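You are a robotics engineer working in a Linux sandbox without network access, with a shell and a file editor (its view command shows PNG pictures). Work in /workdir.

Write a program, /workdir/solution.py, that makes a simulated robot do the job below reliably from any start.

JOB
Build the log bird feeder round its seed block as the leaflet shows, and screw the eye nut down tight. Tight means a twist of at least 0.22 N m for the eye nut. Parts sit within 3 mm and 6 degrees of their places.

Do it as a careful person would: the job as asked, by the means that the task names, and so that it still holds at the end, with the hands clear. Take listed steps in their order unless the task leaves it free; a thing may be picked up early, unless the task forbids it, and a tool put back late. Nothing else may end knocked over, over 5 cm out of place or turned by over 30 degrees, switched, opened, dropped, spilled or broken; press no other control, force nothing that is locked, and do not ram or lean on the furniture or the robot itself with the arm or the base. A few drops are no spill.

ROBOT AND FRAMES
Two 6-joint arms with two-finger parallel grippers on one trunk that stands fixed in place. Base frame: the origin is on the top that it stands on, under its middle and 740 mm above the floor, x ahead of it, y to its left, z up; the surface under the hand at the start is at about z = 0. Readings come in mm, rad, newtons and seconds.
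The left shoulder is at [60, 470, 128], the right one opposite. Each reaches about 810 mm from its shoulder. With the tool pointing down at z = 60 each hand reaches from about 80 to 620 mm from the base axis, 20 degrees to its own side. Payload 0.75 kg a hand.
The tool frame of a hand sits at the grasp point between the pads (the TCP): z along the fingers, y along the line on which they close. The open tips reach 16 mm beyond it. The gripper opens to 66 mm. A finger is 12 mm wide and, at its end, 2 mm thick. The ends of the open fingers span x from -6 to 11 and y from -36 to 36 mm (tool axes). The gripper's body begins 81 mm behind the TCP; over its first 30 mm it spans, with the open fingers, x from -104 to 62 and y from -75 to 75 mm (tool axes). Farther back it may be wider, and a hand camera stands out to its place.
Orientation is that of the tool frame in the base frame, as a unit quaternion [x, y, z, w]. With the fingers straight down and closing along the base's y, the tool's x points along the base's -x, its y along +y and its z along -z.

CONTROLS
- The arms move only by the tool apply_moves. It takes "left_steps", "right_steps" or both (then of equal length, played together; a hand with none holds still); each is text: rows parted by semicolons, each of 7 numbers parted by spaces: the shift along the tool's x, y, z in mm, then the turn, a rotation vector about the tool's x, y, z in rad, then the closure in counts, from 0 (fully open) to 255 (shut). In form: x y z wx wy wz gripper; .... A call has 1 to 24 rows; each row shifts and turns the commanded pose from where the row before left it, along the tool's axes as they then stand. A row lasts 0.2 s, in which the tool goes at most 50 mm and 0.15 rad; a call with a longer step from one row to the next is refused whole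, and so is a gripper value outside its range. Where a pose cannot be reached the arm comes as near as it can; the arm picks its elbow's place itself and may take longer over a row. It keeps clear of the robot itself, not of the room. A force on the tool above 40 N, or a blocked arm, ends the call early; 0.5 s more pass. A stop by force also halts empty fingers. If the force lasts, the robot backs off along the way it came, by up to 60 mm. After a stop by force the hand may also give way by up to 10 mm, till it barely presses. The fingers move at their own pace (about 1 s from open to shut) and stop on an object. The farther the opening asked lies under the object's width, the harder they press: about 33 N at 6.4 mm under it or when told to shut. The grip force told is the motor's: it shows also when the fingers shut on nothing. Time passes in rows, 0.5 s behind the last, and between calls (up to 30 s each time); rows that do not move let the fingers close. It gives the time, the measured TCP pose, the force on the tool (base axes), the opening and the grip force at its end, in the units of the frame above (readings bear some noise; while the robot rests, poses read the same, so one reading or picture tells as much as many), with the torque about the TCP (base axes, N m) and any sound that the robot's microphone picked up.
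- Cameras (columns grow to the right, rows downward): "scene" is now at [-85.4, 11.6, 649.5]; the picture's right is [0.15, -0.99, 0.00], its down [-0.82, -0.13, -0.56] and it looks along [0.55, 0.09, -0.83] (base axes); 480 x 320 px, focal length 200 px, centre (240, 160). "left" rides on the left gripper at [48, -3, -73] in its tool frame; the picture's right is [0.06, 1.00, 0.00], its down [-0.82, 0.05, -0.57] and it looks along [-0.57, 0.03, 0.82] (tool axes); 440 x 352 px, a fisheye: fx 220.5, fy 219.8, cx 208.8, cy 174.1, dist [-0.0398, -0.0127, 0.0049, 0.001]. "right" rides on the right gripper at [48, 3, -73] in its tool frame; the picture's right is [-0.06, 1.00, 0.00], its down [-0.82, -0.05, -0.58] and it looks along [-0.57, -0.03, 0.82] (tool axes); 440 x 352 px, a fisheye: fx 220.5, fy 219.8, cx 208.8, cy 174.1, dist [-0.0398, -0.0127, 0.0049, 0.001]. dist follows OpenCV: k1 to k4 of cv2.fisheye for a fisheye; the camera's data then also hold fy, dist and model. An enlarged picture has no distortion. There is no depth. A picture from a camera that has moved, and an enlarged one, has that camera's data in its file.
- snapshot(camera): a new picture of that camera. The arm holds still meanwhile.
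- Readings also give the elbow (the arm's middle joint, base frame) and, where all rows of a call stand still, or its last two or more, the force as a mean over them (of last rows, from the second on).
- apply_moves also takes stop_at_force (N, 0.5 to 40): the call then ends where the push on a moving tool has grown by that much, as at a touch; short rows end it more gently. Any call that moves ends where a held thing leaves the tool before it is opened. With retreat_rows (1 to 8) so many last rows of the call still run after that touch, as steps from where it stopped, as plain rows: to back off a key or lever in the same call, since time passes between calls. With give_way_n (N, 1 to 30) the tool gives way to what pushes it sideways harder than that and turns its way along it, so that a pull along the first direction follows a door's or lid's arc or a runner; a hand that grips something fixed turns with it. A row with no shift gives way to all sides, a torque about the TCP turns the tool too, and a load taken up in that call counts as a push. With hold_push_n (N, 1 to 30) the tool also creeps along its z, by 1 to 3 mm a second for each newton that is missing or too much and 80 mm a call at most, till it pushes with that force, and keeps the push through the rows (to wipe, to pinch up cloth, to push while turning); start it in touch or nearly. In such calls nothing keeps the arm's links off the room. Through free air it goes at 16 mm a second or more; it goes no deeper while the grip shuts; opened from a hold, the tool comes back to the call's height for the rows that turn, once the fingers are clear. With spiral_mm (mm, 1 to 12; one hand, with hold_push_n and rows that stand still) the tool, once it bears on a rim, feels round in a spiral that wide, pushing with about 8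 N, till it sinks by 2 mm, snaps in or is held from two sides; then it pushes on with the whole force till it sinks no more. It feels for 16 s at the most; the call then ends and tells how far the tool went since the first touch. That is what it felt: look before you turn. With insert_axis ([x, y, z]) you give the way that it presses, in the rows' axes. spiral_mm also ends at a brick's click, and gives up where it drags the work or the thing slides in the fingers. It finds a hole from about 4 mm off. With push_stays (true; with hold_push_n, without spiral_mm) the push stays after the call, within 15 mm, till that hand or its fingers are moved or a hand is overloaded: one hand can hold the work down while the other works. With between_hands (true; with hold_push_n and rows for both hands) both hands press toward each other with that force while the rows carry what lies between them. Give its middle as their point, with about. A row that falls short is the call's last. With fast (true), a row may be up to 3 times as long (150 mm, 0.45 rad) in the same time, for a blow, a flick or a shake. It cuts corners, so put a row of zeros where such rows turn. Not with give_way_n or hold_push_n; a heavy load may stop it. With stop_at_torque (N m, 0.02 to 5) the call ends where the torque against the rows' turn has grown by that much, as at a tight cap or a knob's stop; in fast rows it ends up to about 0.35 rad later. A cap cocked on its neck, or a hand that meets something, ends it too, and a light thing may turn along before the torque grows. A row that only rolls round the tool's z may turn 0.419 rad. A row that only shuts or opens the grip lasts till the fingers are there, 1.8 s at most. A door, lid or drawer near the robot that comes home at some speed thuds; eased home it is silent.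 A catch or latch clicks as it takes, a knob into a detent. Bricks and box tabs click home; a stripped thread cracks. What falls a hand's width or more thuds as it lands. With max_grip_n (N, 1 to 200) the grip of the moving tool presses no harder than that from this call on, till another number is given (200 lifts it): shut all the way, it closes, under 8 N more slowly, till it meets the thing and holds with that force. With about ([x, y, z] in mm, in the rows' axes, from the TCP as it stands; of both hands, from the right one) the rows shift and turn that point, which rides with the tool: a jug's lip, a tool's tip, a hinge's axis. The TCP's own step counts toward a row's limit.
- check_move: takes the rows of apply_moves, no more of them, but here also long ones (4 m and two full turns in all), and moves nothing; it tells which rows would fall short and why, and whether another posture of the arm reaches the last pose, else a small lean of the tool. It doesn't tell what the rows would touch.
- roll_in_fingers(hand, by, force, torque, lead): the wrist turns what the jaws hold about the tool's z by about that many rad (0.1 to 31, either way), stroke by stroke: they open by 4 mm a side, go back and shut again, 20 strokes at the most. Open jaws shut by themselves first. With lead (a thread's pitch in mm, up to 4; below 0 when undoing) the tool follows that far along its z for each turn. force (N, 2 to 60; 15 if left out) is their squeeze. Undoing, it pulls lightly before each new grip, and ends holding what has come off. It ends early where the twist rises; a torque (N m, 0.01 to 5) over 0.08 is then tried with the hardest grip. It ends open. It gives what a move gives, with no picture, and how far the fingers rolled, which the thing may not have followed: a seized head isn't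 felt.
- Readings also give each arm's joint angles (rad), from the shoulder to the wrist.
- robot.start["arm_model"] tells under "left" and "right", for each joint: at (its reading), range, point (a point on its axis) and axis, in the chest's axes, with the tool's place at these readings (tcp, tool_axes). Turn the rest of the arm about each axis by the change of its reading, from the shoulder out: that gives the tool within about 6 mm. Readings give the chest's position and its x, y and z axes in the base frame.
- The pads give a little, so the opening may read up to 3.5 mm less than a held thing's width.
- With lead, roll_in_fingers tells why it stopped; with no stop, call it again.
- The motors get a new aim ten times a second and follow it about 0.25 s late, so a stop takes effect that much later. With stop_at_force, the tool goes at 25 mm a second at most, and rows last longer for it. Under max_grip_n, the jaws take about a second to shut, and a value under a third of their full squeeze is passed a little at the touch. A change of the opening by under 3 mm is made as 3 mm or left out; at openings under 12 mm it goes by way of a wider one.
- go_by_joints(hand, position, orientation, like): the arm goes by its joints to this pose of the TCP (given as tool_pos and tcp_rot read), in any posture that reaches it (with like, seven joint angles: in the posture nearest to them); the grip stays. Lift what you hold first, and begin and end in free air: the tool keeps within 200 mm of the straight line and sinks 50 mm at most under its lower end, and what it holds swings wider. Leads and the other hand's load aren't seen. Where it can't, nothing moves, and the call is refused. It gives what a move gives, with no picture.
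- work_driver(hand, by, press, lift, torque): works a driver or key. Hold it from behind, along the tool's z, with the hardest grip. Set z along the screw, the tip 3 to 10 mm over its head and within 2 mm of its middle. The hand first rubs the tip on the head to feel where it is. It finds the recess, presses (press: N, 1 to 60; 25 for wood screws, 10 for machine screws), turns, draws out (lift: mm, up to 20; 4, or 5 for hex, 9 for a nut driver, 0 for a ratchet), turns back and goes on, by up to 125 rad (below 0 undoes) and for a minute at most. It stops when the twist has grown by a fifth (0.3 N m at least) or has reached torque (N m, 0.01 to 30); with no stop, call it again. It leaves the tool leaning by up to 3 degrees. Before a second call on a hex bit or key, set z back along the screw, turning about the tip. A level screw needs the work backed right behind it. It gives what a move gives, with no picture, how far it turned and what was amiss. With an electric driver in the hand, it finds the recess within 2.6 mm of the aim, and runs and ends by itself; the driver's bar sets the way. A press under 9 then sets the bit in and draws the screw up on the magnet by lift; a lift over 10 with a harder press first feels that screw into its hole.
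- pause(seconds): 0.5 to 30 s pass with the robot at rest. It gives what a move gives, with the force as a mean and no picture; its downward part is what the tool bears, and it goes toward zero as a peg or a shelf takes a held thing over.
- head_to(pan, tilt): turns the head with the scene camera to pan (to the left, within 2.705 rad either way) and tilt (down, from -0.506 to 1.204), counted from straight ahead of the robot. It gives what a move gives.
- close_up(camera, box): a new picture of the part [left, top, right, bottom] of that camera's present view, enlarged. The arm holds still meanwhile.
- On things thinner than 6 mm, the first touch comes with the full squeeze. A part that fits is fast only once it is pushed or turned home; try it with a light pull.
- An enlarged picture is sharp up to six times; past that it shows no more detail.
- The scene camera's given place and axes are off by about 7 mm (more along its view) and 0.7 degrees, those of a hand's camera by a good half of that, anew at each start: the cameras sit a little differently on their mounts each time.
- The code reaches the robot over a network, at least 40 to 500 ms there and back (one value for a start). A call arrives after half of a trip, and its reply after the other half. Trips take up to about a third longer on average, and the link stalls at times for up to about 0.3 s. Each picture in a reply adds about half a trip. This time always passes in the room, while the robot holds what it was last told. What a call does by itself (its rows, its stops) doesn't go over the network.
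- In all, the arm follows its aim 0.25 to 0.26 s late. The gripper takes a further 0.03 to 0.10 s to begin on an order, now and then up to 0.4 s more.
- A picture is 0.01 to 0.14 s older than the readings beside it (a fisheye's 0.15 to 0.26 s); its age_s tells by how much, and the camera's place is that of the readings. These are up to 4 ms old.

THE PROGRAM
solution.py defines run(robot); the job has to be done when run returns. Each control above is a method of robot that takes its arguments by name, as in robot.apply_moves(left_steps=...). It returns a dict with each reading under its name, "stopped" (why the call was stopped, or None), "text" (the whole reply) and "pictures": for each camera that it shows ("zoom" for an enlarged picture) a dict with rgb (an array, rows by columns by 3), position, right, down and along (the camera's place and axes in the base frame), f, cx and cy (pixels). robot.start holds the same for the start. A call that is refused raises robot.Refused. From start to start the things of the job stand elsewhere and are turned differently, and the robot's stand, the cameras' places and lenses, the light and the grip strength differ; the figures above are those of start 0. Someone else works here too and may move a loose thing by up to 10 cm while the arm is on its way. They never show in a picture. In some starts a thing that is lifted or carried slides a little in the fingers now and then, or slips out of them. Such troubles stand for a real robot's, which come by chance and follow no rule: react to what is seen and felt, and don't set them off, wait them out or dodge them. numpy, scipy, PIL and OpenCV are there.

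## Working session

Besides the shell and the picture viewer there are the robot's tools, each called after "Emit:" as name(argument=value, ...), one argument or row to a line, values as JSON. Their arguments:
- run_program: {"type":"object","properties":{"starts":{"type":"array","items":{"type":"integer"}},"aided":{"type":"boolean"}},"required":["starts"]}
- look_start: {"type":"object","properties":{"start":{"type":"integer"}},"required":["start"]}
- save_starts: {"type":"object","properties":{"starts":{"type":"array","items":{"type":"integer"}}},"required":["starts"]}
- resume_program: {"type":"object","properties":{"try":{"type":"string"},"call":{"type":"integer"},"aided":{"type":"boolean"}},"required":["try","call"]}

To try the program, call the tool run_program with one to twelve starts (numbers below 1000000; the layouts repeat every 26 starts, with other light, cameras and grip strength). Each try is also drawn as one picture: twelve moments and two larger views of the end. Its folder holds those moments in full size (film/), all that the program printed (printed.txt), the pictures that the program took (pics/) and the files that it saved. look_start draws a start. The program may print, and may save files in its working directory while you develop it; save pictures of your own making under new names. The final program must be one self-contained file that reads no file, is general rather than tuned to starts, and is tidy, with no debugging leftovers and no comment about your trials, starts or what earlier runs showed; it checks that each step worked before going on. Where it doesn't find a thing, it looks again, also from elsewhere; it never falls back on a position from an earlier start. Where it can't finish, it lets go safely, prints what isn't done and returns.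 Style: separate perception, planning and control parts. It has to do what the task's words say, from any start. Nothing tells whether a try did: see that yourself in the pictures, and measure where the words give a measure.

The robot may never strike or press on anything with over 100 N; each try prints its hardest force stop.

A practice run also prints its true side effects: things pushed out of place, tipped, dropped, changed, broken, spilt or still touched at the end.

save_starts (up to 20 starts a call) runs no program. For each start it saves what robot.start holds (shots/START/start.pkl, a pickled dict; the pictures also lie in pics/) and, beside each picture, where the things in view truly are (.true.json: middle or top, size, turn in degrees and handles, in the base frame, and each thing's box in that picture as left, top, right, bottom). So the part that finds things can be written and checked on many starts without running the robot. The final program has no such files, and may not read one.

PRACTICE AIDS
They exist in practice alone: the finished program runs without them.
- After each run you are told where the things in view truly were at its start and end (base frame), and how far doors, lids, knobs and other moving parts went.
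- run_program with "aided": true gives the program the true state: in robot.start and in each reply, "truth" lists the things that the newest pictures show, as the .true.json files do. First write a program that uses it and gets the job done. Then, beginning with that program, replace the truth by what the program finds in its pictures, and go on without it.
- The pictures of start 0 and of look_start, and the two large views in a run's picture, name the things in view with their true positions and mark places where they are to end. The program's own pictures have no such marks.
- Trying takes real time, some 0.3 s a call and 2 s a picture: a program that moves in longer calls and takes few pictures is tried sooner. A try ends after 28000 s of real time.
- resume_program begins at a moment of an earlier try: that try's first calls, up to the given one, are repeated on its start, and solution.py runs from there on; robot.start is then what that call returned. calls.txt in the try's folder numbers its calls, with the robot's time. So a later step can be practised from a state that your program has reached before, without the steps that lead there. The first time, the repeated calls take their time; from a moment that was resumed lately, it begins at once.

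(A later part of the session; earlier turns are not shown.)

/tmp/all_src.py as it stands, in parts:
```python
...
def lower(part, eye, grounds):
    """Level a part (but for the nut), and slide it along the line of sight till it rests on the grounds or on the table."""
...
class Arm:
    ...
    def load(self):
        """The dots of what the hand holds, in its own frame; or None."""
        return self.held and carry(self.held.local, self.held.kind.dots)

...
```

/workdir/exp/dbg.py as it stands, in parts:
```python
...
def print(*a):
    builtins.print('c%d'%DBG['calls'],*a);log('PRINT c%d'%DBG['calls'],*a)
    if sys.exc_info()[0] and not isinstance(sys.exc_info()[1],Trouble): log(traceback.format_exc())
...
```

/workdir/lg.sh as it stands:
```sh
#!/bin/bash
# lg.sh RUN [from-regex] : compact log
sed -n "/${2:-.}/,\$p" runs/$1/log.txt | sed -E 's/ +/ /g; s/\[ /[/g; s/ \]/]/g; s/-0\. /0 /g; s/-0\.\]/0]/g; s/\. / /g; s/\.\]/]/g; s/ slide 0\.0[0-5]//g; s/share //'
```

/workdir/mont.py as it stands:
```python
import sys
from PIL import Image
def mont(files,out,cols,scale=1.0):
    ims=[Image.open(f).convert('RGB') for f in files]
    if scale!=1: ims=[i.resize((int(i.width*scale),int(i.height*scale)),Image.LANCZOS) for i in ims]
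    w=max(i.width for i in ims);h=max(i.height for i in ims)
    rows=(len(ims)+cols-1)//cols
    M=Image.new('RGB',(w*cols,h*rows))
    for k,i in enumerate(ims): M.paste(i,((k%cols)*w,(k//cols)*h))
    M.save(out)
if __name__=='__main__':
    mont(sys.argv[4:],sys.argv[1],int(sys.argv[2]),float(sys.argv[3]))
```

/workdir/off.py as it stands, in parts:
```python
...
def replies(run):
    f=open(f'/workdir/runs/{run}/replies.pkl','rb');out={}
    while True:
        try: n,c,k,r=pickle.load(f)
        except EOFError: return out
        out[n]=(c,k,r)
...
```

```bash
cd /workdir && cat src/i_looks.py src/b_tkinds.py
```

```text
# ======================================================================================
# Perception: looking through the robot's cameras
# ======================================================================================

class Eyes:
    """Takes pictures, and brings the world and the hands into line with them."""

    BARS = (0.72, 0.66, 0.6, 0.52)

    def __init__(self, rig, world):
        self.rig, self.world = rig, world
        self.head = self.wide = None

    def _picture(self, camera, box=None):
        if box is None:
            return self.rig.call('snapshot', camera=camera)['pictures'][camera]
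        return self.rig.call('close_up', camera=camera, box=[int(edge) for edge in box])['pictures']['zoom']

    def _close_view(self, name, whole, centre, radius):
        """An enlarged view of a ball of space, from the camera that took the whole view."""
        middle = whole.project(centre)
        half = max(radius * whole.focal[0] / np.linalg.norm(centre - whole.position), 27)
        half = np.minimum(np.array([1.5 if name == 'scene' else 1, 1]) * int(min(half, 130)), whole.size // 2)
        middle = np.clip(middle, half, whole.size - half).round()
        return View(self._picture(name, [*(middle - half), *(middle + half)]), whole.parent)

    def _panorama(self):
        """Six enlarged pictures of the table, joined into one view."""
        tile = np.array([3, 2]) * min(int(self.wide.focal[0] / 5), 53)
        top = self.wide.project(np.array([760.0, 0, 70]))[1]
        corner = np.clip([self.wide.size[0] / 2 - 1.5 * tile[0], top], 0, self.wide.size - tile * (3, 2)).astype(int)
        rows = [[self._picture('scene', [*(corner + tile * (i, j)), *(corner + tile * (i + 1, j + 1))])
                 for i in range(3)] for j in range(2)]
        joined = np.vstack([np.hstack([picture['rgb'] for picture in row]) for row in rows])
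        return View(dict(rows[0][0], rgb=joined), self.head)

    def _robot_in(self, view):
        """The bodies of the robot that may show in a view."""
        own = [arm.palm for arm in self.rig.arms if view.rides_on(arm.hand)]
        return [body for body in self.rig.bodies() if body not in own]

    def blockers(self, view):
        """All that may hide something from a view."""
        return [self.world.table, *self.world.parts, *self._robot_in(view)]

    def calibrate_hand(self, arm):
        """Find where the hand's camera sits, from the fingertips at several openings."""
        arm.camera.balance(self._picture(arm.side))
        sights = []
        for opening in (25.0, 45.0, FULL_OPENING):
            arm.spread(opening)
            view = View(self._picture(arm.side, (100, 80, 320, 300)), arm.camera)
            sights.append((view, arm.tips, arm.roots))
        Fit(sights, {arm.camera: information(4.0, 0.4)}).run((16, 12, 8, 5, 3, 2, 1, 1))

    def first_survey(self):
        """Find all things from the head; turn it and start anew while one of the fixtures is missing."""
        for pan, tilt in ((0.0, 0.9), (0.1, 0.82), (-0.1, 0.96)):
            self.rig.call('head_to', pan=pan, tilt=tilt)
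            self._survey_anew()
            if not any(self.world.lacks(kind) for kind in FIXTURES):
                return
        if self.world.lacks(FLOOR):
            raise Trouble('the feeder floor is not in sight')

    def _survey_anew(self):
        """Set up the head camera by the things that stand on the table, and find the parts."""
        world, picture = self.world, self._picture('scene')
        self.head = Camera(given_pose(picture))
        self.head.balance(picture)
        self.wide = View(picture, self.head)
        view = self._panorama()
        world.table, world.parts = find_table(self.wide), []
        if not world.discover(view, (RACK, FLOOR), self.rig.bodies(), (0.7, 0.6, 0.5)):
            return
        ahead = self.head.pose[:3, 2]
        along = shift(*(ahead * np.mean([part.position[2] for part in world.parts]) / -ahead[2]))
        for body in (self.head, *world.parts):
            body.pose = along @ body.pose
        self._settle(view, world.parts, [], information(12.0, 0.7))
        world.table = find_table(self.wide)
        world.room = surroundings(world.table)
        for leaflet in world.discover(self.wide, (LEAFLET,), self.rig.bodies(), (0.75, 0.6, 0.4)):
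            lower(leaflet, self.head.position, [])
        world.discover(view, KINDS[1:], self.rig.bodies(), self.BARS)
        for tray in world.of(PARTS_TRAY):
            if sum(carry(inverse(tray.pose), gable.position)[1] for gable in world.of(GABLE) if gable.pose[2, 2] > 0.9) > 0:
                tray.pose = tray.pose @ turn(Z, 180)
        self._settle(view, world.of(*KINDS[1:]), world.of(FLOOR, RACK, PARTS_TRAY), information(5.0, 0.5))
        for part in world.of(LOG, GABLE, ROOF):
            part.sure = part.pose[2, 2] > 0.9 and part.position[2] > RAIL_TOP + 5

    def _settle(self, view, parts, grounds, head_belief=None):
        """Put these parts down on the grounds, and fit them (and perhaps the head camera) to a view."""
        for part in sorted(parts, key=lambda part: part.kind not in FIXTURES):
            lower(part, view.position, grounds)
        free = {part: rest_belief(part.kind) for part in parts}
        if head_belief is not None:
            free[self.head] = head_belief
        Fit([(view, parts, self.blockers(view))], free).run((4.0, 2.0, 1.5))

    def _discover(self, view, kinds, bars):
        """Add and return the lacking parts of these kinds that a view shows."""
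        grounds = [part for part in self.world.parts if part.sure and part.kind is not LEAFLET]
        found = self.world.discover(view, kinds, self._robot_in(view), bars)
        if found:
            self._settle(view, found, grounds)
        return found

    def survey(self):
        """From the head: follow the feeder if it has moved, forget what has gone and find what is lacking."""
        world, view = self.world, self._panorama()
        parts, feeder = world.loose(), world.feeder()
        free = {part: rest_belief(part.kind, 0.05, 3.0, 3.0) for part in (*parts, world.floor)}
        free[self.head] = information(2.5, 0.2)
        fit = Fit([(view, [*parts, *feeder, *world.of(RACK, PARTS_TRAY)], self.blockers(view))], free).run((4.0, 2.0, 1.5))
        gone = [part for part in parts if fit.support(part)[0] < part.kind.bar and fit.support(part)[1] > 0.8 * part.kind.size]
        share = fit.support(*feeder)[0]
        fit.undo([part for part in parts if apart(part.local, fit.belief[part])[0] < 5])
        for part in gone:
            world.forget(part)
        if share < 0.55:
            self._follow_feeder(view, share)
        self._discover(view, [kind for kind in KINDS if kind not in FIXTURES], self.BARS)
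        world.stale = False

    def _follow_feeder(self, view, share):
        """Seek the feeder round its last place; take the new place if more of its outline shows there."""
        feeder, blockers = self.world.feeder(), self.blockers(view)
        floor, before = feeder[0], feeder[0].pose
        floor.pose = best_slide(view, feeder, blockers, before, 112.0, 90.0)[0]
        fit = Fit([(view, feeder, blockers)], {floor: rest_belief(FLOOR)}).run((6.0, 3.0, 1.5))
        if fit.support(*feeder)[0] < share + 0.05:
            floor.pose = before

    def explore(self, arm, kind, place):
        """From the hand: find parts of a kind anew round a place. Those that are near enough become sure."""
        world = self.world
        for part in world.loose(kind):
            if not part.sure and np.linalg.norm(part.middle - place) < 30:
                world.forget(part)
        self.look(arm)
        view = View(self._picture(arm.side), arm.camera)
        for part in self._discover(view, [kind], self.BARS[-1:] * 2):
            if np.linalg.norm(part.middle - place) < 50 + kind.size / 4:
                part.sure = self.look(arm, part, close=(part.middle, 0.6 * kind.size + 15), variants=part.mix_ups) > kind.bar + 0.05
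                if not part.sure:
                    world.forget(part)

    def judge(self, arm, part):
        """Look at a part of the feeder, which becomes sure if it sits right; return its share and its pose on the floor."""
        seat, kind = part.local, part.kind
        variants = [turn(Z, angle) for angle in range(20, 180, 20)] if kind is NUT else ()
        share = self.look(arm, part, close=(part.middle, 45.0) if kind in (COLLAR, NUT) else None, variants=variants)
        found, error = part.local, offset(part.local, seat)
        if kind is NUT:
            part.sure = share > 0.45
        else:
            part.sure = (share > 0.45 and np.linalg.norm(error[:2]) < 2.7 and abs(error[2]) < 2.5 + kind.drop
                         and np.linalg.norm(error[3:]) < 5 * DEG)
            part.local = seat
        return share, found

    def _sight(self, view):
        """The parts that lie in a view, with all that may hide them."""
        parts = [part for part in self.world.parts if part.kind is not LEAFLET
                 and view.shows(view.project(carry(part.pose, part.kind.dots))).any()]
        return view, parts, self.blockers(view)

    def _belief(self, part):
        """How firmly a part that is being worked on is taken to be where it was."""
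        if part.parent is None:
            return rest_belief(part.kind, slip=4.0, swing=4.0)
        if part.parent is not self.world.floor:
            return information((1.5, 0.5, 1.5), (1.5, 3.0, 1.5), part.parent.pose)
        return information((0.3, 0.3, 1.0), (0.2, 0.2, 10.0)) if part.kind is NUT else information(2.0, 3.0)

    def look(self, arm, target=None, close=None, helper=None, head=None, variants=()):
        """Fit the hand, what it holds, the feeder and the target to new pictures; tell what share of the target shows.

        close and head are balls (centre, radius) to enlarge in the hand's and the head's camera; helper
        is the other arm, whose camera then looks too; variants are other turns that the target may have.
        With the floor as the target, the roof and the collar are fitted anew in their play round the rod.
        """
        world, arms = self.world, [arm, helper] if helper else [arm]
        wholes = [View(self._picture(each.side), each.camera) for each in arms]
        closes = [self._close_view(each.side, whole, *close) for each, whole in zip(arms, wholes) if close]
        sights = [self._sight(view) for view in wholes + closes]
        from_head = [self._sight(self._close_view('scene', self.wide, *head))] if head else []
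        seen = list(dict.fromkeys(part for _, parts, _ in sights + from_head for part in parts))
        worked = [part for part in seen if part is target or any(part is each.held for each in self.rig.arms)]
        others = [part for part in world.loose() if part in seen and part is not target]
        free = {each.hand: np.linalg.inv(each.drift.doubt(each.joints)) for each in arms}
        free.update({part: information(2.0, 2.0) for part in others})
        free[world.floor] = information((2.0, 2.0, 0.1), (0.1, 0.1, 0.7))
        free.update({part: self._belief(part) for part in worked})
        if target is world.floor:
            free.update({part: information(1.5, 2.0) for part in world.feeder() if part.kind in (ROOF, COLLAR)})
        if head:
            free[self.head] = information(2.5, 0.2)
        for each, whole in zip(arms, wholes):
            self._swing_hand(each, whole, seen)
        fit = Fit(sights + from_head, free).run((8.0, 4.0, 2.0, 1.2))
        supports, (share, length) = {part: fit.support(part) for part in seen}, fit.support(*seen)
        fit.undo(others + [self.head] * bool(head))
        if share < 0.38 and length > 200:
            fit.undo(free)
            raise Trouble(f'the {arm.side} camera does not show things where they should be')
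        for each in arms:
            each.drift.learn(each.joints, each.hand.pose, fit.covariance_of(each.hand))
        for part in others:
            if part.sure and supports[part][0] < 0.25 and supports[part][1] > 200:
                part.sure, world.stale = False, True
        for part in worked:
            if part.kind not in FIXTURES:
                supports[part] = self._reconsider(sights, part, supports[part], variants if part is target else ())
        if arm.held in seen and supports[arm.held][0] < arm.held.kind.bar / 1.5 and supports[arm.held][1] > 200:
            raise Trouble(f'the {arm.held.kind.name} has shifted in the fingers')
        return supports.get(target, (0.0,))[0]

    def _swing_hand(self, arm, view, seen):
        """Where the hand's lean is in much doubt, find it roughly by the colours."""
        doubt = np.sqrt(np.diag(arm.drift.doubt(arm.joints))[3:].sum()) / DEG
        resting = [part for part in seen if not part.rides_on(arm.hand)]
        if doubt > 1.5 and resting:
            wrist = carry(arm.hand.pose, -150 * Z)
            swing_into_place([view], arm.hand, wrist, resting, self.blockers(view), min(2.5 * doubt, 7.0))

    def _reconsider(self, sights, part, support, variants):
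        """Try a fitted part also where it may have slid or been pushed to, and in other turns; return its support."""
        starts = [part.pose] + [part.pose @ variant for variant in variants]
        if part.parent in (None, self.world.floor):
            frame = pose(part.middle)
        else:
            frame = part.parent.pose @ turn(X, 90)
        if part.kind is not NUT and (part.parent is not self.world.floor or part.kind.mouth is None):
            view, _, blockers = sights[0]
            reach, degrees = (15.0, 12.0) if support[0] > 0.5 else (24.0, 48.0)
            elsewhere, gain = best_slide(view, [part], blockers, frame, reach, degrees)
            starts += [elsewhere] if gain > 0.05 else []
        return best_fit(sights, part, starts, self._belief(part)) if len(starts) > 1 else support


# ======================================================================================
# The kinds of parts: where they belong, how they can lie, and how they can be held
# ======================================================================================

TIPS = {side: fingertip_shape(side) for side in (-1, 1)}
ROOTS = {side: finger_root_shape(side) for side in (-1, 1)}
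PALM, LIMB = palm_shape(), limb_shape()
PAD_X = 3.3
FULL_OPENING = 66.0


def grasp(point, pitch, flip, depth, yaw=0.0, roll=0.0):
    """A tool pose that closes along y on a point, leaning toward +x by pitch.

    The fingertips reach depth beyond the point. With flip 0 the camera is on the upper side.
    """
    return (shift(*point) @ turn(Z, yaw) @ turn(X, roll) @ turn(Y, 180 + pitch) @ turn(Z, flip)
            @ shift(x=-PAD_X, z=depth - TIP_Z))


class Kind:
    """What all parts of one kind share.

    count: how many there are; rests: the ways it can lie, and wobble: by how many degrees they
    may be off; alike: the turns that leave it looking the same; seated: those that its seat
    allows; grasps: rows of tool pose, width between the fingers and cost; squeeze: the grip force;
    mouth: the height at which the rod enters it; drop: from how high over its place it is let go;
    looks: the shape that it is recognised by; mix_ups: the turns that are hard to tell from afar;
    bar: the share of its outline that a picture has to bear out where it is expected.
    """

    def __init__(self, name, shape, count=1, rests=(), wobble=0.05, alike=(np.eye(4),), seated=None,
                 grasps=(), squeeze=20.0, mouth=None, drop=0.0, looks=None, mix_ups=(), bar=0.45):
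        self.name, self.shape, self.count, self.wobble, self.squeeze = name, shape, count, wobble, squeeze
        self.mouth, self.drop, self.looks, self.mix_ups, self.bar = mouth, drop, looks or shape, mix_ups, bar
        self.rests = np.array([shift(z=-carry(rest, shape.corners)[:, 2].min()) @ rest for rest in rests] or [np.eye(4)])
        self.alike = np.array(alike)
        self.lyings = (self.rests[:, None] @ self.alike).reshape(-1, 4, 4)
        self.seated = self.alike if seated is None else np.array(seated)
        self.tools, self.widths, self.costs = (np.array([row[k] for row in grasps]) for k in range(3))
        self.centre, self.size = (shape.low + shape.high) / 2, np.max(shape.high - shape.low)
        self.dots = shape.dots(np.clip(self.size / 14, 4, 10))


def spins(count):
    return [turn(Z, 360 * k / count) for k in range(count)]


def either_way_up(turns):
    return turns + [t @ turn(X, 180) for t in turns]


def log_grasps():
    return [(grasp((along, 0, 0), pitch, flip, depth, roll=roll), 22.0,
             (along / 32) ** 2 + (roll / 25) ** 2 + (pitch / 50) ** 2 + (9 - depth) / 4)
            for along in (0, 12, 22, 30, 60) for pitch in (-30, -15, 0, 15, 25, 32, 39, 46, 54)
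            for roll in (-50, -40, -30, -20, -10, 0, 10, 20, 30, 40, 50) for flip in (0, 180) for depth in (5, 8)]


def gable_grasps():
    by_faces = [(grasp((along, 0, 25 - 0.2 * along), pitch, flip, 7), 12.0, (along / 20) ** 2 + (pitch / 50) ** 2)
                for along in (0, 12, 24) for pitch in range(-60, 61, 6) for flip in (0, 180)]
    by_peak = [(grasp((0, 0, 19.5), pitch, flip, 3, roll=roll), 60.0, 4.0 + (pitch / 20) ** 2)
               for roll in (-90, -84, 84, 90) for pitch in range(-30, 31, 10) for flip in (0, 180)]
    return by_faces + by_peak


def seed_grasps():
    return [(grasp((0, 0, height), pitch, flip, depth), 54.0, ((pitch - 60) / 30) ** 2 + (9 - depth) / 4 + height / 40)
            for height in (0, 12, 24) for pitch in range(42, 91, 6) for flip in (0, 180) for depth in (5, 9)]


def roof_grasps():
    return [(grasp((along, 0, -10), pitch, flip, 6), 22.0, (along / 25) ** 2 + (pitch / 60) ** 2)
            for along in (0, 12, 24, 40) for pitch in range(24, 85, 6) for flip in (0, 180)]


def collar_grasps():
    """By the rim, with the fingertips reaching past it."""
    from_above = [(shift(x=-2.5) @ grasp((0, 0, 5 * np.sin(pitch * DEG) - 3.5), pitch, flip, 0), 27.0, ((pitch - 30) / 20) ** 2)
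                  for pitch in range(20, 56, 5) for flip in (0, 180)]
    from_below = [(grasp((0, 0, 2), pitch, flip, 2), 27.0, 3.0) for pitch in (150, 165, 180) for flip in (0, 180)]
    return from_above + from_below


def collar_pinches():
    """By the cone, where the collar stands on a flat top."""
    return np.array([shift(x=-4) @ grasp((0, 0, 5 * np.sin(pitch * DEG) + 3), pitch, flip, 0)
                     for pitch in range(10, 41, 5) for flip in (0, 180)])


def nut_grasps():
    by_boss = [(grasp((0, 0, 4.5), pitch, flip, depth, yaw=yaw), 18.0, 0.5 + (6 - depth) / 3 + (max(pitch - 85, 0) / 25) ** 2)
               for yaw in (-90, 90) for pitch in range(70, 131, 6) for flip in (0, 180) for depth in (3, 6)]
    by_ring = [(grasp((0, 0, RING_Z), pitch, flip, depth), 7.0, ((pitch - 35) / 30) ** 2 + (10 - depth) / 8)
               for pitch in range(20, 71, 5) for flip in (0, 180) for depth in (0, 10)]
    return by_boss + by_ring


UPRIGHT = np.eye(4)
FLOOR = Kind('floor', floor_shape(), alike=spins(2))
RACK = Kind('log rack', rack_shape(), alike=spins(2), looks=rack_shape(loaded=True))
PARTS_TRAY = Kind('tray', tray_shape())
LEAFLET = Kind('leaflet', leaflet_shape())
SEED_BLOCK = Kind('seed block', seed_shape(), 1, [UPRIGHT, turn(X, 90)], 4.0, either_way_up(spins(36)),
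                  grasps=seed_grasps(), squeeze=12.0, mouth=-SEED_HALF)
LOG = Kind('log', log_shape(), 10, [UPRIGHT], 3.0, either_way_up(spins(2)), grasps=log_grasps(),
           mix_ups=[turn(X, angle) for angle in range(15, 180, 15)])
GABLE = Kind('gable', gable_shape(), 2, [UPRIGHT, turn(X, 96)], 5.0, spins(2), grasps=gable_grasps())
ROOF = Kind('roof', roof_shape(), 1, [UPRIGHT], 5.0, spins(2), grasps=roof_grasps(), squeeze=30.0, mouth=-RIDGE_H)
COLLAR = Kind('collar', collar_shape(), 1, [UPRIGHT, turn(X, 180), turn(X, 108.4)], 4.0, spins(36), grasps=collar_grasps(),
              squeeze=15.0, mouth=0.0, drop=8.0, mix_ups=[shift(z=COLLAR_H) @ turn(X, 180)])
NUT = Kind('eye nut', nut_shape(), 1, [UPRIGHT, turn(X, 100)], 10.0, spins(2), seated=spins(60), grasps=nut_grasps(),
           squeeze=30.0, mouth=0.0, bar=0.25)
KINDS = (LEAFLET, RACK, FLOOR, GABLE, ROOF, PARTS_TRAY, SEED_BLOCK, LOG, COLLAR, NUT)
FIXTURES = (LEAFLET, FLOOR, PARTS_TRAY, RACK)


def assembly():
    """The leaflet's steps: each a kind of part and its seats in the floor's frame."""
    steps = [(SEED_BLOCK, [shift(z=FLOOR_TOP + SEED_HALF + 1)])]
    for layer in range(1, 7):
        height = SILL_Z + 2 * NOTCH_FLAT * layer
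        seats = [turn(Z, 90 * (layer % 2)) @ shift(0, side * NOTCH_AT, height) for side in (-1, 1)]
        steps.append((LOG if layer < 6 else GABLE, seats))
    ridge = height + GABLE_TOP + 23.0
    return steps + [(ROOF, [shift(z=ridge) @ turn(Z, 90)]), (COLLAR, [shift(z=ridge)]), (NUT, [shift(z=ROD_TOP)])]


STEPS = assembly()
NUT_DOWN = STEPS[-2][1][0][2, 3] + COLLAR_H
```

```bash
cd /workdir && ls runs/044_start101 | head -30; ls runs/044_start101 | wc -l; ./lg.sh 044_start101 'perch\|take collar' | cut -c1-260 | head -90
```

```text
L001_0.jpg
L002_0.jpg
L003_0.jpg
L004_0.jpg
L004_1.jpg
L005_0.jpg
L006_0.jpg
L006_1.jpg
L007_0.jpg
L007_1.jpg
L008_0.jpg
L008_1.jpg
L009_0.jpg
L009_1.jpg
L010_0.jpg
L011_0.jpg
L012_0.jpg
L013_0.jpg
L014_0.jpg
L015_0.jpg
L015_1.jpg
L016_0.jpg
L017_0.jpg
L018_0.jpg
L019_0.jpg
L020_0.jpg
L021_0.jpg
L022_0.jpg
L023_0.jpg
L024_0.jpg
1043
perch [623.4 327.1 12.3 -79.7 2.4 1.3]
 L121 c699 l 0.56/1915 0.57/395 hand [0 0.2 -1 0.1 0.2 0] tgt [0.3 -0.4 -0.6 -2.1 0.9 0] fl [1.4 -0.1 -0.7] Terr [1 1.1 2] yaw -20 tilt 0/0
 grip left 26.4 4.6
 L122 c710 l 0.85/1170 0.88/997 0.71/161 hand [0 0.1 -0.7 -0.2 0 0] held [0 -0.8 0.7 -0.8 0.2 -0.2] tgt [0 -0.8 0 0 0 0] fl [0 0 0]
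 !! 713 apply_moves stopped in row 4 (left hand): the held thing left the tool; the commanded pose is now the measured one | 
PRINT c713 Trouble: a part has slipped from the left hand
CP 713 stage 2 try 2 t 1194 real 1749
survey c 717
rack[511,-221,0,179,0,0] | loor[483,48,1,90,0,1] | flet[305,93,0,2,0,0] | tray[509,327,0,-2,0,0] | nut?[622,372,32,-131,-7,117] | llar?[454,64,13,-93,0,108]
explore collar [449.7 63.8 11.8] left [400.8 146.5 80.7 120.2 44.7 -179.4]
 L123 c726 l 0.48/2709 hand [0.6 0.6 2.2 0.1 0.8 0.1] fl [1.9 0 -0.2] 
 -> []
survey c 728
rack[511,-221,0,179,0,0] | loor[483,48,1,90,0,1] | flet[305,93,0,2,0,0] | tray[509,327,0,-2,0,0] | nut?[622,372,32,-131,-7,117] | llar?[459,74,13,-59,0,108]
explore collar [455.2 71.8 11.8] left [403.8 156.8 74.2 120.1 43.9 -179.2]
 L124 c737 l 0.45/2713 hand [0 0.2 -0.2 0 0.1 0] fl [1.9 -0.3 -0.1] 
 -> [(array([2595.4, -2010.5, 0 , 152.3, 0 , 0]), False)]
explore collar [449.7 63.8 20] left [473.3 166.6 175.7 -99.2 -44.5 179.7]
 L125 c742 l 0.74/1708 hand [1.3 0.7 -1.2 0.1 0.1 1.4] fl [1.9 0.4 -0.9] 
 -> [(array([549.3, 130.2, 9 , 108.4, 0 , 180]), False)]
explore collar [549.3 130.2 4.5] left [564.5 200.6 100.1 -99.6 -44.7 179.5]
 L126 c746 l 0.60/1835 hand [0.1 3.1 -0.8 0.3 0.6 1] fl [1.1 1.7 1.4] 
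 -> []
explore collar [400 100 20] left [347.5 97.4 133.2 179.7 14.7 -179.9]
 L127 c751 l 0.53/2347 hand [1.2 0.8 1.3 -0.4 0.6 -0.4] fl [-3.5 -2.3 -0.4] 
 -> [(array([459.2, 56 , 0 , 138.3, 0 , 0]), False)]
explore collar [459.2 56 4.5] left [407.4 136 84.4 119.6 45.7 179.9]
 L128 c756 l 0.47/2782 hand [0.2 0 0.8 0.2 0.6 0.2] fl [1.4 0.6 0] 
 -> [(array([443.1, -12.8, 13.2, -84.5, 0 , 108.4]), False)]
explore collar [438.8 -13.2 11.8] right [381.9 -58.9 99 -139.7 29.6 -179.4]
 L129 c761 r 0.50/2935 hand [0 0.6 0.8 -0.4 0.5 0] fl [-2.1 -0.5 -0.3] 
 -> [(array([775.1, 125.9, 0 , 137.2, 0 , 0]), False)]
explore collar [775.1 125.9 4.5] left [718.9 173.4 80.5 -40.1 -43.4 179.6]
 L130 c767 l 0.49/321 hand [0.1 3.4 0.6 0.1 0 -0.1] fl [-0.1 0 0] 
 -> []
explore collar [600 100 20] left [532.5 224.3 152.7 -61 -60.4 -178.9]
 L131 c771 l 0.56/1610 hand [-0.1 1 -1.5 0.2 0.3 0.7] fl [1.6 1.6 -0.3] 
 -> [(array([548.7, 130.6, 10.8, -35.7, 0 , -0.1]), False)]
explore collar [548.7 130.7 15.3] left [540.9 182.9 65.9 -79.9 -44.9 179.6]
 L132 c775 l 0.48/2019 hand [-0.3 1.8 1.4 0.1 -0.3 0.3] fl [0.8 0.7 0.2] 
 -> [(array([482.4, 21.6, 19.7, 30.2, 0 , -180]), False)]
explore collar [482.4 21.6 15.2] right [467.4 -73.1 80.9 -99.2 44.7 -179.9]
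 L133 c780 r 0.54/3185 hand [1.4 0.1 -0.1 -0.9 0.6 0.3] fl [0 -1.3 -0.5] 
 -> [(array([2408.7, 5278.6, 13.2, 34.1, 0 , 108.4]), False)]
explore collar [400 -100 20] right [412.4 -174.9 126.1 99.9 -45.1 179.9]
 L134 c785 r 0.68/2197 hand [0.2 -0.3 -0.2 0.2 -0.1 -0.1] fl [-1.1 -0.2 0.4] 
 -> [(array([559.7, 107.7, 27.2, -66.6, 0 , 180]), False)]
explore collar [559.7 107.7 22.7] left [568.8 157.9 61.4 -99.2 -44.5 178.4]
 L135 c790 l 0.48/2026 hand [0.2 2.7 0.9 -0.1 -0.2 0.5] fl [1.1 2.5 0.2] 
 -> [(array([433.3, 30.2, 23.9, -148.8, 0 , 108.4]), False)]
explore collar [431.1 33.9 22.5] left [356.9 58.4 119.7 160.6 29.9 -179.3]
 L136 c795 l 0.52/2891 hand [0.6 0.2 1.4 -0.3 0.4 -0.4] fl [-1.3 -3.2 0] 
 L137 c798 l 0.46/3421 0.00/0 hand [0.1 -0.1 -0.8 0 0.2 -0.1] tgt [0 0 0 0 0 0] fl [0.4 -0.3 -0.2] T none BEST [0 0 0 0 0 0] 0.00
 -> []
explore collar [600 -100 20] right [590.9 -175 108.7 79.8 -44.1 -179.3]
 L138 c802 r 0.68/2337 hand [0.4 -0.6 0.5 0.2 -0.1 -0.2] fl [-0.4 1.1 0.3] 
 -> [(array([450.9, 132.6, 10.7, -176.6, 0 , 0]), False)]
explore collar [450.9 132.6 15.2] left [440.4 184.7 59.3 -79.4 -44.2 179]
 L139 c807 l 0.63/1935 hand [-0.1 -1 0 -0.1 -0.2 1.1] fl [3.7 0.1 0.7] 
 -> [(array([452.3, 193.4, 130.4, 145.2, -0.3, 0.4]), False)]
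explore collar [452.4 193.4 134.9] left [435.3 207.3 206.7 140.5 14.6 179.9]
 L140 c812 l 0.68/1926 hand [2.7 -2.8 -0.4 0.7 0.7 1] fl [-0.6 2.1 -0.4] 
 -> [(array([544.7, 134.2, 19.8, -144.9, 0.2, -179]), False)]
explore collar [544.8 134.2 15.3] left [537.5 185.6 68.4 -80 -45 -179.7]
 L141 c817 l 0.49/2048 hand [-0.2 2.2 1.1 0.2 -0.3 0.6] fl [-0.1 -0.9 -0.1] 
 -> [(array([474.1, 22.1, 19.7, 54.9, 0 , -180]), False)]
explore collar [474.1 22.1 15.2] right [456.4 -76.1 81.9 -99.6 44.5 179.8]
 L142 c822 r 0.53/3243 hand [1.7 -0.2 0.5 -1 0.5 0.3] fl [-1.8 -1.2 -0.9] 
 -> [(array([890.8, 894.8, 0 , 151.1, 0 , 0]), False)]
explore collar [400 300 20] left [389.7 373.7 116.7 -79.8 -44.6 179]
 L143 c827 l 0.81/972 hand [-6.1 -2.7 -0.9 -0.6 0.2 1.8] fl [0.7 -0.6 0.2] 
 -> [(array([437.1, 302.7, 141.4, 137 , -0.1, 108.2]), False)]
explore collar [440 305.9 140] left [450.5 358 195.2 -100 -45 179.8]
 L144 c831 l 0.65/1680 hand [-2.3 0.5 0.3 0 0.2 1.1] fl [1.5 0.9 0.7] 
 -> [(array([530.5, 17.4, 18.2, 52.6, 0 , 0]), False)]
explore collar [530.5 17.4 22.7] right [512.6 -84.5 88.2 -99.5 44.5 -179.9]
 L145 c836 r 0.57/2862 hand [0.5 0.8 0 -0.2 0.1 0.2] fl [-2.2 -0.5 -0.8] 
 -> [(array([5814.2, 18308.1, 9 , -79.4, 0 , -180]), False)]
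explore collar [600 300 20] left [562.3 268 125.8 -140.5 14.2 179]
 L146 c841 l 0.84/647 hand [-1.1 3.6 -2 -0.1 0 1.2] fl [0 0 0] 
 -> [(array([705.7, 597.1, 8.9, 155.9, -0.2, 180]), False)]
explore collar [705.6 597.1 4.4] left [662.9 598.1 69.5 -179.7 29.3 179.9]
 L147 c845 l 0.00/0 hand [0 0 0 0 0 0] fl [0 0 0] 
 -> [(array([-361.1, -422.7, 9 , -98.2, 0 , -180]), False)]
explore collar [-361.1 -422.7 4.5] right [-326.3 -380.2 53.6 -140.2 -44.9 -179.8]
 L148 c851 r 0.00/0 hand [0 0 0 0 0 0] fl [0 0 0] 
 -> []
PRINT c852 Trouble: no collar is to be found
CP 852 stage 2 try 3 t 1543 real 2132
survey c 854
```

```bash
cd /workdir && cat exp/dbg.py
```

```text
import pickle,time,traceback,io,zlib,base64,sys,builtins
np.set_printoptions(precision=1,suppress=True,linewidth=250)
DBG=dict(rec='',n=0,calls=0,t=0,t0=time.time(),truth={},job=None,floor=None)
def log(*a):
    with open('log.txt','a') as f: builtins.print(*a,file=f)
def print(*a):
    builtins.print('c%d'%DBG['calls'],*a);log('PRINT c%d'%DBG['calls'],*a)
    if sys.exc_info()[0] and not isinstance(sys.exc_info()[1],Trouble): log(traceback.format_exc())
def P6(p): return np.r_[p[:3,3],Rotation.from_matrix(p[:3,:3]).as_euler('ZYX',degrees=True)]
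def D6(a,b): return offset(a,b)*[1,1,1,57.3,57.3,57.3]
def overlay(view,bodies,blockers=(),S=2):
    im=cv2.resize(view.rgb[:,:,::-1].clip(0,255).astype(np.uint8),None,fx=S,fy=S,interpolation=cv2.INTER_CUBIC)
    tr=Trace(view,list(bodies),[*bodies,*[b for b in blockers if b not in bodies]])
    if len(tr.local):
        tr.scan(3);e,m=tr.match(tr.points(),1.2)
        for p,a,s,mm in zip(tr.pixels,tr.across,tr.span,m):
            t=a[::-1]*(1,-1)*s*0.25
            cv2.line(im,tuple((((p-t+.5)*S-.5)*16).astype(int)),tuple((((p+t+.5)*S-.5)*16).astype(int)),(255,255,0) if mm>0.4 else (255,0,255),1,cv2.LINE_AA,4)
    return im
TNAME={'floor':'feeder floor','log':'notched log','gable':'gable','seed block':'seed block','roof':'feeder roof','collar':'copper collar','eye nut':'eye nut'}
def true_of(part):
    """my error against the truth, both relative to the floor"""
    w=DBG['job'].world;f=DBG['floor']
    if f is None or part.kind.name not in TNAME: return ''
    yaw=heading(w.floor.pose[:3,0]);ty=yaw+wrapped(f['yaw']-yaw,90)
    into=w.floor.pose@inverse(shift(*f['centre'][:2])@turn(Z,ty))
    T=[(np.linalg.norm(carry(into,t['centre'])-part.middle),k,t) for k,t in enumerate(DBG['truth']) if t['name']==TNAME[part.kind.name]]
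    if not T: return 'T none'
    t=min(T)[2];my=heading(part.pose[:3,0])+(90 if part.kind is ROOF else 0)
    return 'Terr %s yaw %.0f tilt %.0f/%s'%(part.middle-carry(into,t['centre']),wrapped(my-yaw-t['yaw']+ty,180),tilt_of(part.pose[:3,2]),t.get('tilt'))
def wrap(cls,name,before=None,after=None):
    old=getattr(cls,name)
    def new(self,*a,**k):
        if before: before(self,*a,**k)
        r=old(self,*a,**k)
        if after: after(r,self,*a,**k)
        return r
    setattr(cls,name,new)
_look=Eyes.look
def look(self,arm,target=None,**k):
    DBG['n']+=1;n=DBG['n'];_run=Fit.run;last=[]
    open('look_%03d.bin'%n,'wb').write(freeze(DBG['job'],(arm,target,k)))
    def run(f,s):
        _run(f,s)
        if not last:
            seen=list(dict.fromkeys(p for _,B,_ in f.sights for p in B));f.txt='share %.2f/%d'%f.support(*seen)
            f.txt+=''.join(' %.2f/%d'%f.support(p) for p in (target,arm.held) if p in seen)
            f.views=[(v,B,bl) for v,B,bl in f.sights if B]
        last.append(f);return f
    Fit.run=run;before=arm.drift.hand(arm.joints);held=arm.held and arm.held.local;fl=self.world.floor.pose;tp=target and target.pose;DBG['rec']=''
    try: return _look(self,arm,target,**k)
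    finally:
        Fit.run=_run;f=last[0] if last else None
        for i,(v,B,bl) in enumerate(f.views if f else ()):
            cv2.imwrite(f'L{n:03d}_{i}.jpg',overlay(v,B+(arm.tips if v.parent is arm.camera else []),bl,1.5),[cv2.IMWRITE_JPEG_QUALITY,85])
        log(f"  L{n} c{DBG['calls']} {arm.side[0]}",f and f.txt,'hand',D6(arm.hand.pose,before),*(['held',D6(arm.held.local,held)] if held is not None else []),
            *(['tgt',D6(target.pose,tp)] if target else []),'fl',D6(self.world.floor.pose,fl)[[0,1,5]],true_of(target or arm.held) if target or arm.held else '',DBG['rec'])
Eyes.look=look
_slide=best_slide
def best_slide(view,bodies,*a):
    r=_slide(view,bodies,*a);DBG['rec']=DBG.get('rec','')+' slide %.2f'%r[1]+(str(D6(r[0],bodies[0].pose)) if r[1]>0.05 else '');return r
_bestfit=best_fit
def best_fit(s,part,starts,b):
    p=part.pose;r=_bestfit(s,part,starts,b);DBG['rec']+=' BEST %s %.2f'%(D6(part.pose,p),r[0]);return r
_call=Rig.call
def call(self,c,**k):
    r=_call(self,c,**k);DBG['calls']+=1;DBG['t']=r.get('t',DBG['t']);DBG['last']=r
    if r.get('pictures') and 'truth' in r and (c=='snapshot' or not DBG['truth']): DBG['truth']=r['truth']
    for t in r.get('truth',()) if c in('snapshot','close_up') else ():
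        if t['name']=='feeder floor': DBG['floor']=t
    with open('replies.pkl','ab') as f: pickle.dump((DBG['calls'],c,k,{a:b for a,b in r.items() if a!='pictures' and (a!='truth' or c in('snapshot','close_up'))}),f)
    if r['stopped'] or any(w in r['text'].lower() for w in ('sound','short','thud','click','crack')): log('  !!',DBG['calls'],c,r['stopped'],'|',' / '.join(l for l in r['text'].split('\n') if not l.startswith(('left','right','t:','chest','head p','stopped','truth')))[:300])
    return r
Rig.call=call
wrap(Arm,'squeeze',after=lambda r,s,f:log('  grip',s.side,s.opening,DBG['last'][s.side+'_finger_force']))
def show(w):
    log(' | '.join(p.kind.name[-4:]+'?'*(not p.sure)+str(P6(p.pose).round(0).astype(int).tolist()).replace(', ',',') for p in w.parts if p.parent is None))
_pano=Eyes._panorama
def pano(self): DBG['pano']=_pano(self);return DBG['pano']
Eyes._panorama=pano
def surveyed(r,s):
    show(s.world);v=DBG['pano'];cv2.imwrite('S%04d.jpg'%DBG['calls'],overlay(v,[p for p in s.world.parts],s.blockers(v),1),[cv2.IMWRITE_JPEG_QUALITY,85])
def presurvey(s): log('survey c',DBG['calls']);open('survey_%04d.bin'%DBG['calls'],'wb').write(freeze(DBG['job'],None))
wrap(Eyes,'first_survey',after=surveyed);wrap(Eyes,'survey',presurvey,surveyed)
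def preexplore(s,arm,kind,place): log('explore',kind.name,place,arm.side,P6(arm.hand.pose));open('explore_%04d.bin'%DBG['calls'],'wb').write(freeze(DBG['job'],(arm,kind,place)))
wrap(Eyes,'explore',preexplore,lambda r,s,arm,kind,place:log('  ->',[(P6(p.pose),p.sure) for p in s.world.loose(kind) if np.linalg.norm(p.middle-place)<100 or kind.count==1]))
wrap(Eyes,'judge',after=lambda r,s,arm,p:log('    judged',p.kind.name,p.sure,'%.2f'%r[0],D6(r[1],p.local),true_seat(p)))
def true_seat(p): return 'SEAT '+true_of(p)
wrap(Hands,'take',lambda s,g:log('take',g.part.kind.name,'cost %.1f'%g.cost,g.arm.side,P6(g.part.pose),P6(g.part.pose@g.tool),'w',g.width))
wrap(Hands,'hand_over',lambda s,a,p,g:log('hand-over',P6(p),'cost %.1f'%g.cost,'w',g.width))
wrap(Hands,'put_down',lambda s,a,p:log('put down',P6(p)))
wrap(Hands,'perch',lambda s,c:log('perch',P6(c.pose)))
wrap(Hands,'watch',after=lambda r,s,*a:log('watch',r and P6(r.camera.pose)))
wrap(Hands,'sight_rod',after=lambda r,s,*a:log('  sighted',[(p.kind.name,P6(p.local)) for p in s.world.feeder() if p.kind in (ROOF,COLLAR)]))
_dip=Arm.dip
def dip(s,d):
    p=s.hand.position;_dip(s,d);log('    dip %.1f moved'%d,s.hand.position-p)
Arm.dip=dip
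wrap(Job,'make_room',lambda s,p:log('make room',p.kind.name))
wrap(Hands,'misfit',after=lambda r,s,*a:log('    misfit',sys._getframe(2).f_code.co_name,np.round(r,1).tolist()))
wrap(Job,'check',lambda s,p:log('check',p.kind.name))
TW=[]
wrap(TwistGauge,'twist',after=lambda r,*a:TW.append(round(float(r),2)))
def stroked(r,s,nut): log('stroke',TW,'z %.1f'%nut.local[2,3],'floor',P6(s.world.floor.pose)[[0,1,3]],[(t['centre'],t['yaw']) for t in DBG['truth'] if t['name'] in('eye nut','feeder floor')]);TW.clear()
wrap(Hands,'stroke',after=stroked)
def _names():
    d={}
    for k,v in list(globals().items()):
        if isinstance(v,(type,Kind,Shape)) and getattr(v,'__module__',__name__)==__name__: d[k]=v
        if isinstance(v,Kind): d[k+'.shape']=v.shape
    for s in (-1,1): d[f'TIPS{s}']=TIPS[s];d[f'ROOTS{s}']=ROOTS[s]
    return d
def freeze(J,extra):
    ids={id(v):k for k,v in _names().items()};ids[id(J.rig.robot)]='robot'
    for b in [*J.world.parts,*J.rig.bodies(),J.world.room]:
        if b and b.stamp is not None: ids[id(b.stamp)]='none'
    for a in ('rgb','smooth','colour'):
        if getattr(J.eyes.wide,a,None) is not None: ids[id(getattr(J.eyes.wide,a))]='none'
    class P(pickle.Pickler):
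        def persistent_id(s,o): return ids.get(id(o))
    f=io.BytesIO();P(f).dump((J,extra,{k:DBG[k] for k in ('n','calls','t','floor')}));return zlib.compress(f.getvalue(),1)
def restore(robot,blob=None):
    names=_names();names['robot']=robot;names['none']=None
    class U(pickle.Unpickler):
        def persistent_load(s,k): return names[k]
    J,extra,d=U(io.BytesIO(zlib.decompress(blob or base64.b64decode(CHECKPOINT)))).load();DBG.update(d);DBG['job']=J
    if not hasattr(J.world,'room'): J.world.room=surroundings(J.world.table)
    return J,extra
def checkpoint(J):
    if J.world.floor: open('cp_%d.bin'%DBG['calls'],'wb').write(freeze(J,None))
    log('CP',DBG['calls'],'stage',J.stage(),'try',J.tries[J.stage()],'t',round(DBG['t']),'real',round(time.time()-DBG['t0']))
    if DBG.get('stop') and DBG['stop'](J): raise SystemExit
wrap(Job,'advance',checkpoint)
def run(robot):
    if 'CHECKPOINT' in globals(): job=restore(robot)[0];job.tries[job.stage()]-=1
    else: job=Job(robot)
    DBG['job']=job
    try: job.work()
    except SystemExit: pass
    except Exception: log(traceback.format_exc());builtins.print(traceback.format_exc()[-600:])
    try: job.finish()
    except Exception: log(traceback.format_exc());builtins.print(traceback.format_exc()[-600:])
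    print('t',round(DBG['t']),'real',round(time.time()-DBG['t0']))
```

```bash
cd /workdir && ls runs/044_start101/S*.jpg | head -5; python3 mont.py m.png 2 1 runs/044_start101/L122_0.jpg runs/044_start101/L121_0.jpg; python3 - <<'E'
import pickle
f=open('/workdir/runs/044_start101/replies.pkl','rb')
R=[]
while 1:
    try:R.append(pickle.load(f))
    except EOFError:break
for n,c,k,r in R:
    if 699<=n<=718:
        print(n,c,{a:(str(b)[:60]) for a,b in k.items() if 'steps' not in a},len(k.get('left_steps','').split(';')),r.get('left_tool_pos'),r.get('left_opening'),r.get('left_finger_force'),r.get('stopped'),[l for l in r['text'].split('\n') if 'sound' in l.lower() or 'thud' in l.lower()], [ (t['centre'],t.get('tilt')) for t in r.get('truth',[]) if 'collar' in t['name']])
E
```

```text
runs/044_start101/S0026.jpg
runs/044_start101/S0723.jpg
runs/044_start101/S0734.jpg
runs/044_start101/S0860.jpg
runs/044_start101/S0871.jpg
699 close_up {'camera': 'left', 'box': '[131, 45, 277, 191]'} 1 None None None None [] [([618.0, 339.0, 16.0], 0)]
700 apply_moves {} 6 [613.5, 339.5, 41.2] 39.0 0.0 None [] []
701 apply_moves {} 2 [612.8, 336.0, 40.0] 39.0 0.2 None [] []
702 apply_moves {} 4 [614.4, 340.3, 29.4] 39.0 0.1 None [] []
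703 apply_moves {} 2 [613.9, 339.7, 27.9] 39.0 0.1 None [] []
704 apply_moves {} 3 [613.9, 339.3, 25.3] 39.6 1.2 None [] []
705 apply_moves {'max_grip_n': '4.0'} 3 [614.9, 340.4, 25.5] 26.4 4.6 None [] []
706 apply_moves {} 7 [615.5, 340.3, 39.7] 26.4 4.6 None [] []
707 apply_moves {} 24 [581.9, 310.1, 69.2] 26.4 5.2 None [] []
708 apply_moves {} 24 [538.3, 276.9, 74.8] 26.4 4.8 None [] []
709 apply_moves {} 23 [502.5, 255.5, 46.7] 26.4 5.2 None [] []
710 snapshot {'camera': 'left'} 1 None None None None [] [([502.0, 252.0, 33.0], 1)]
711 apply_moves {} 5 [501.3, 254.1, 38.6] 26.4 4.8 None [] []
712 apply_moves {} 2 [502.6, 253.7, 38.9] 26.4 4.2 None [] []
713 apply_moves {} 4 [503.1, 252.4, 34.0] 19.2 4.5 stopped in row 4 (left hand): the held thing left the tool; the commanded pose is now the measured one [] []
714 apply_moves {} 2 [503.0, 252.4, 34.1] 31.2 0.0 None [] []
715 apply_moves {} 7 [503.3, 256.6, 53.3] 31.2 0.1 None [] []
716 go_by_joints {'hand': 'left', 'position': '[508.03216328731804, 253.33468131055966, 70.7012973410977]', 'orientation': '[-0.6900329365312768, 0.7081622174671777, -0.107398198885653', 'like': '[0.3383857722597516, 0.4865221801021892, 0.0, 1.437456442785'} 1 [503.3, 256.5, 53.7] 31.2 0.0 None [] []
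717 apply_moves {} 20 [289.7, 486.7, 297.6] 31.2 0.1 None [] []
718 close_up {'camera': 'scene', 'box': '[64, 101, 181, 179]'} 1 None None None None [] [([544.0, 141.0, 20.0], 0)]
```

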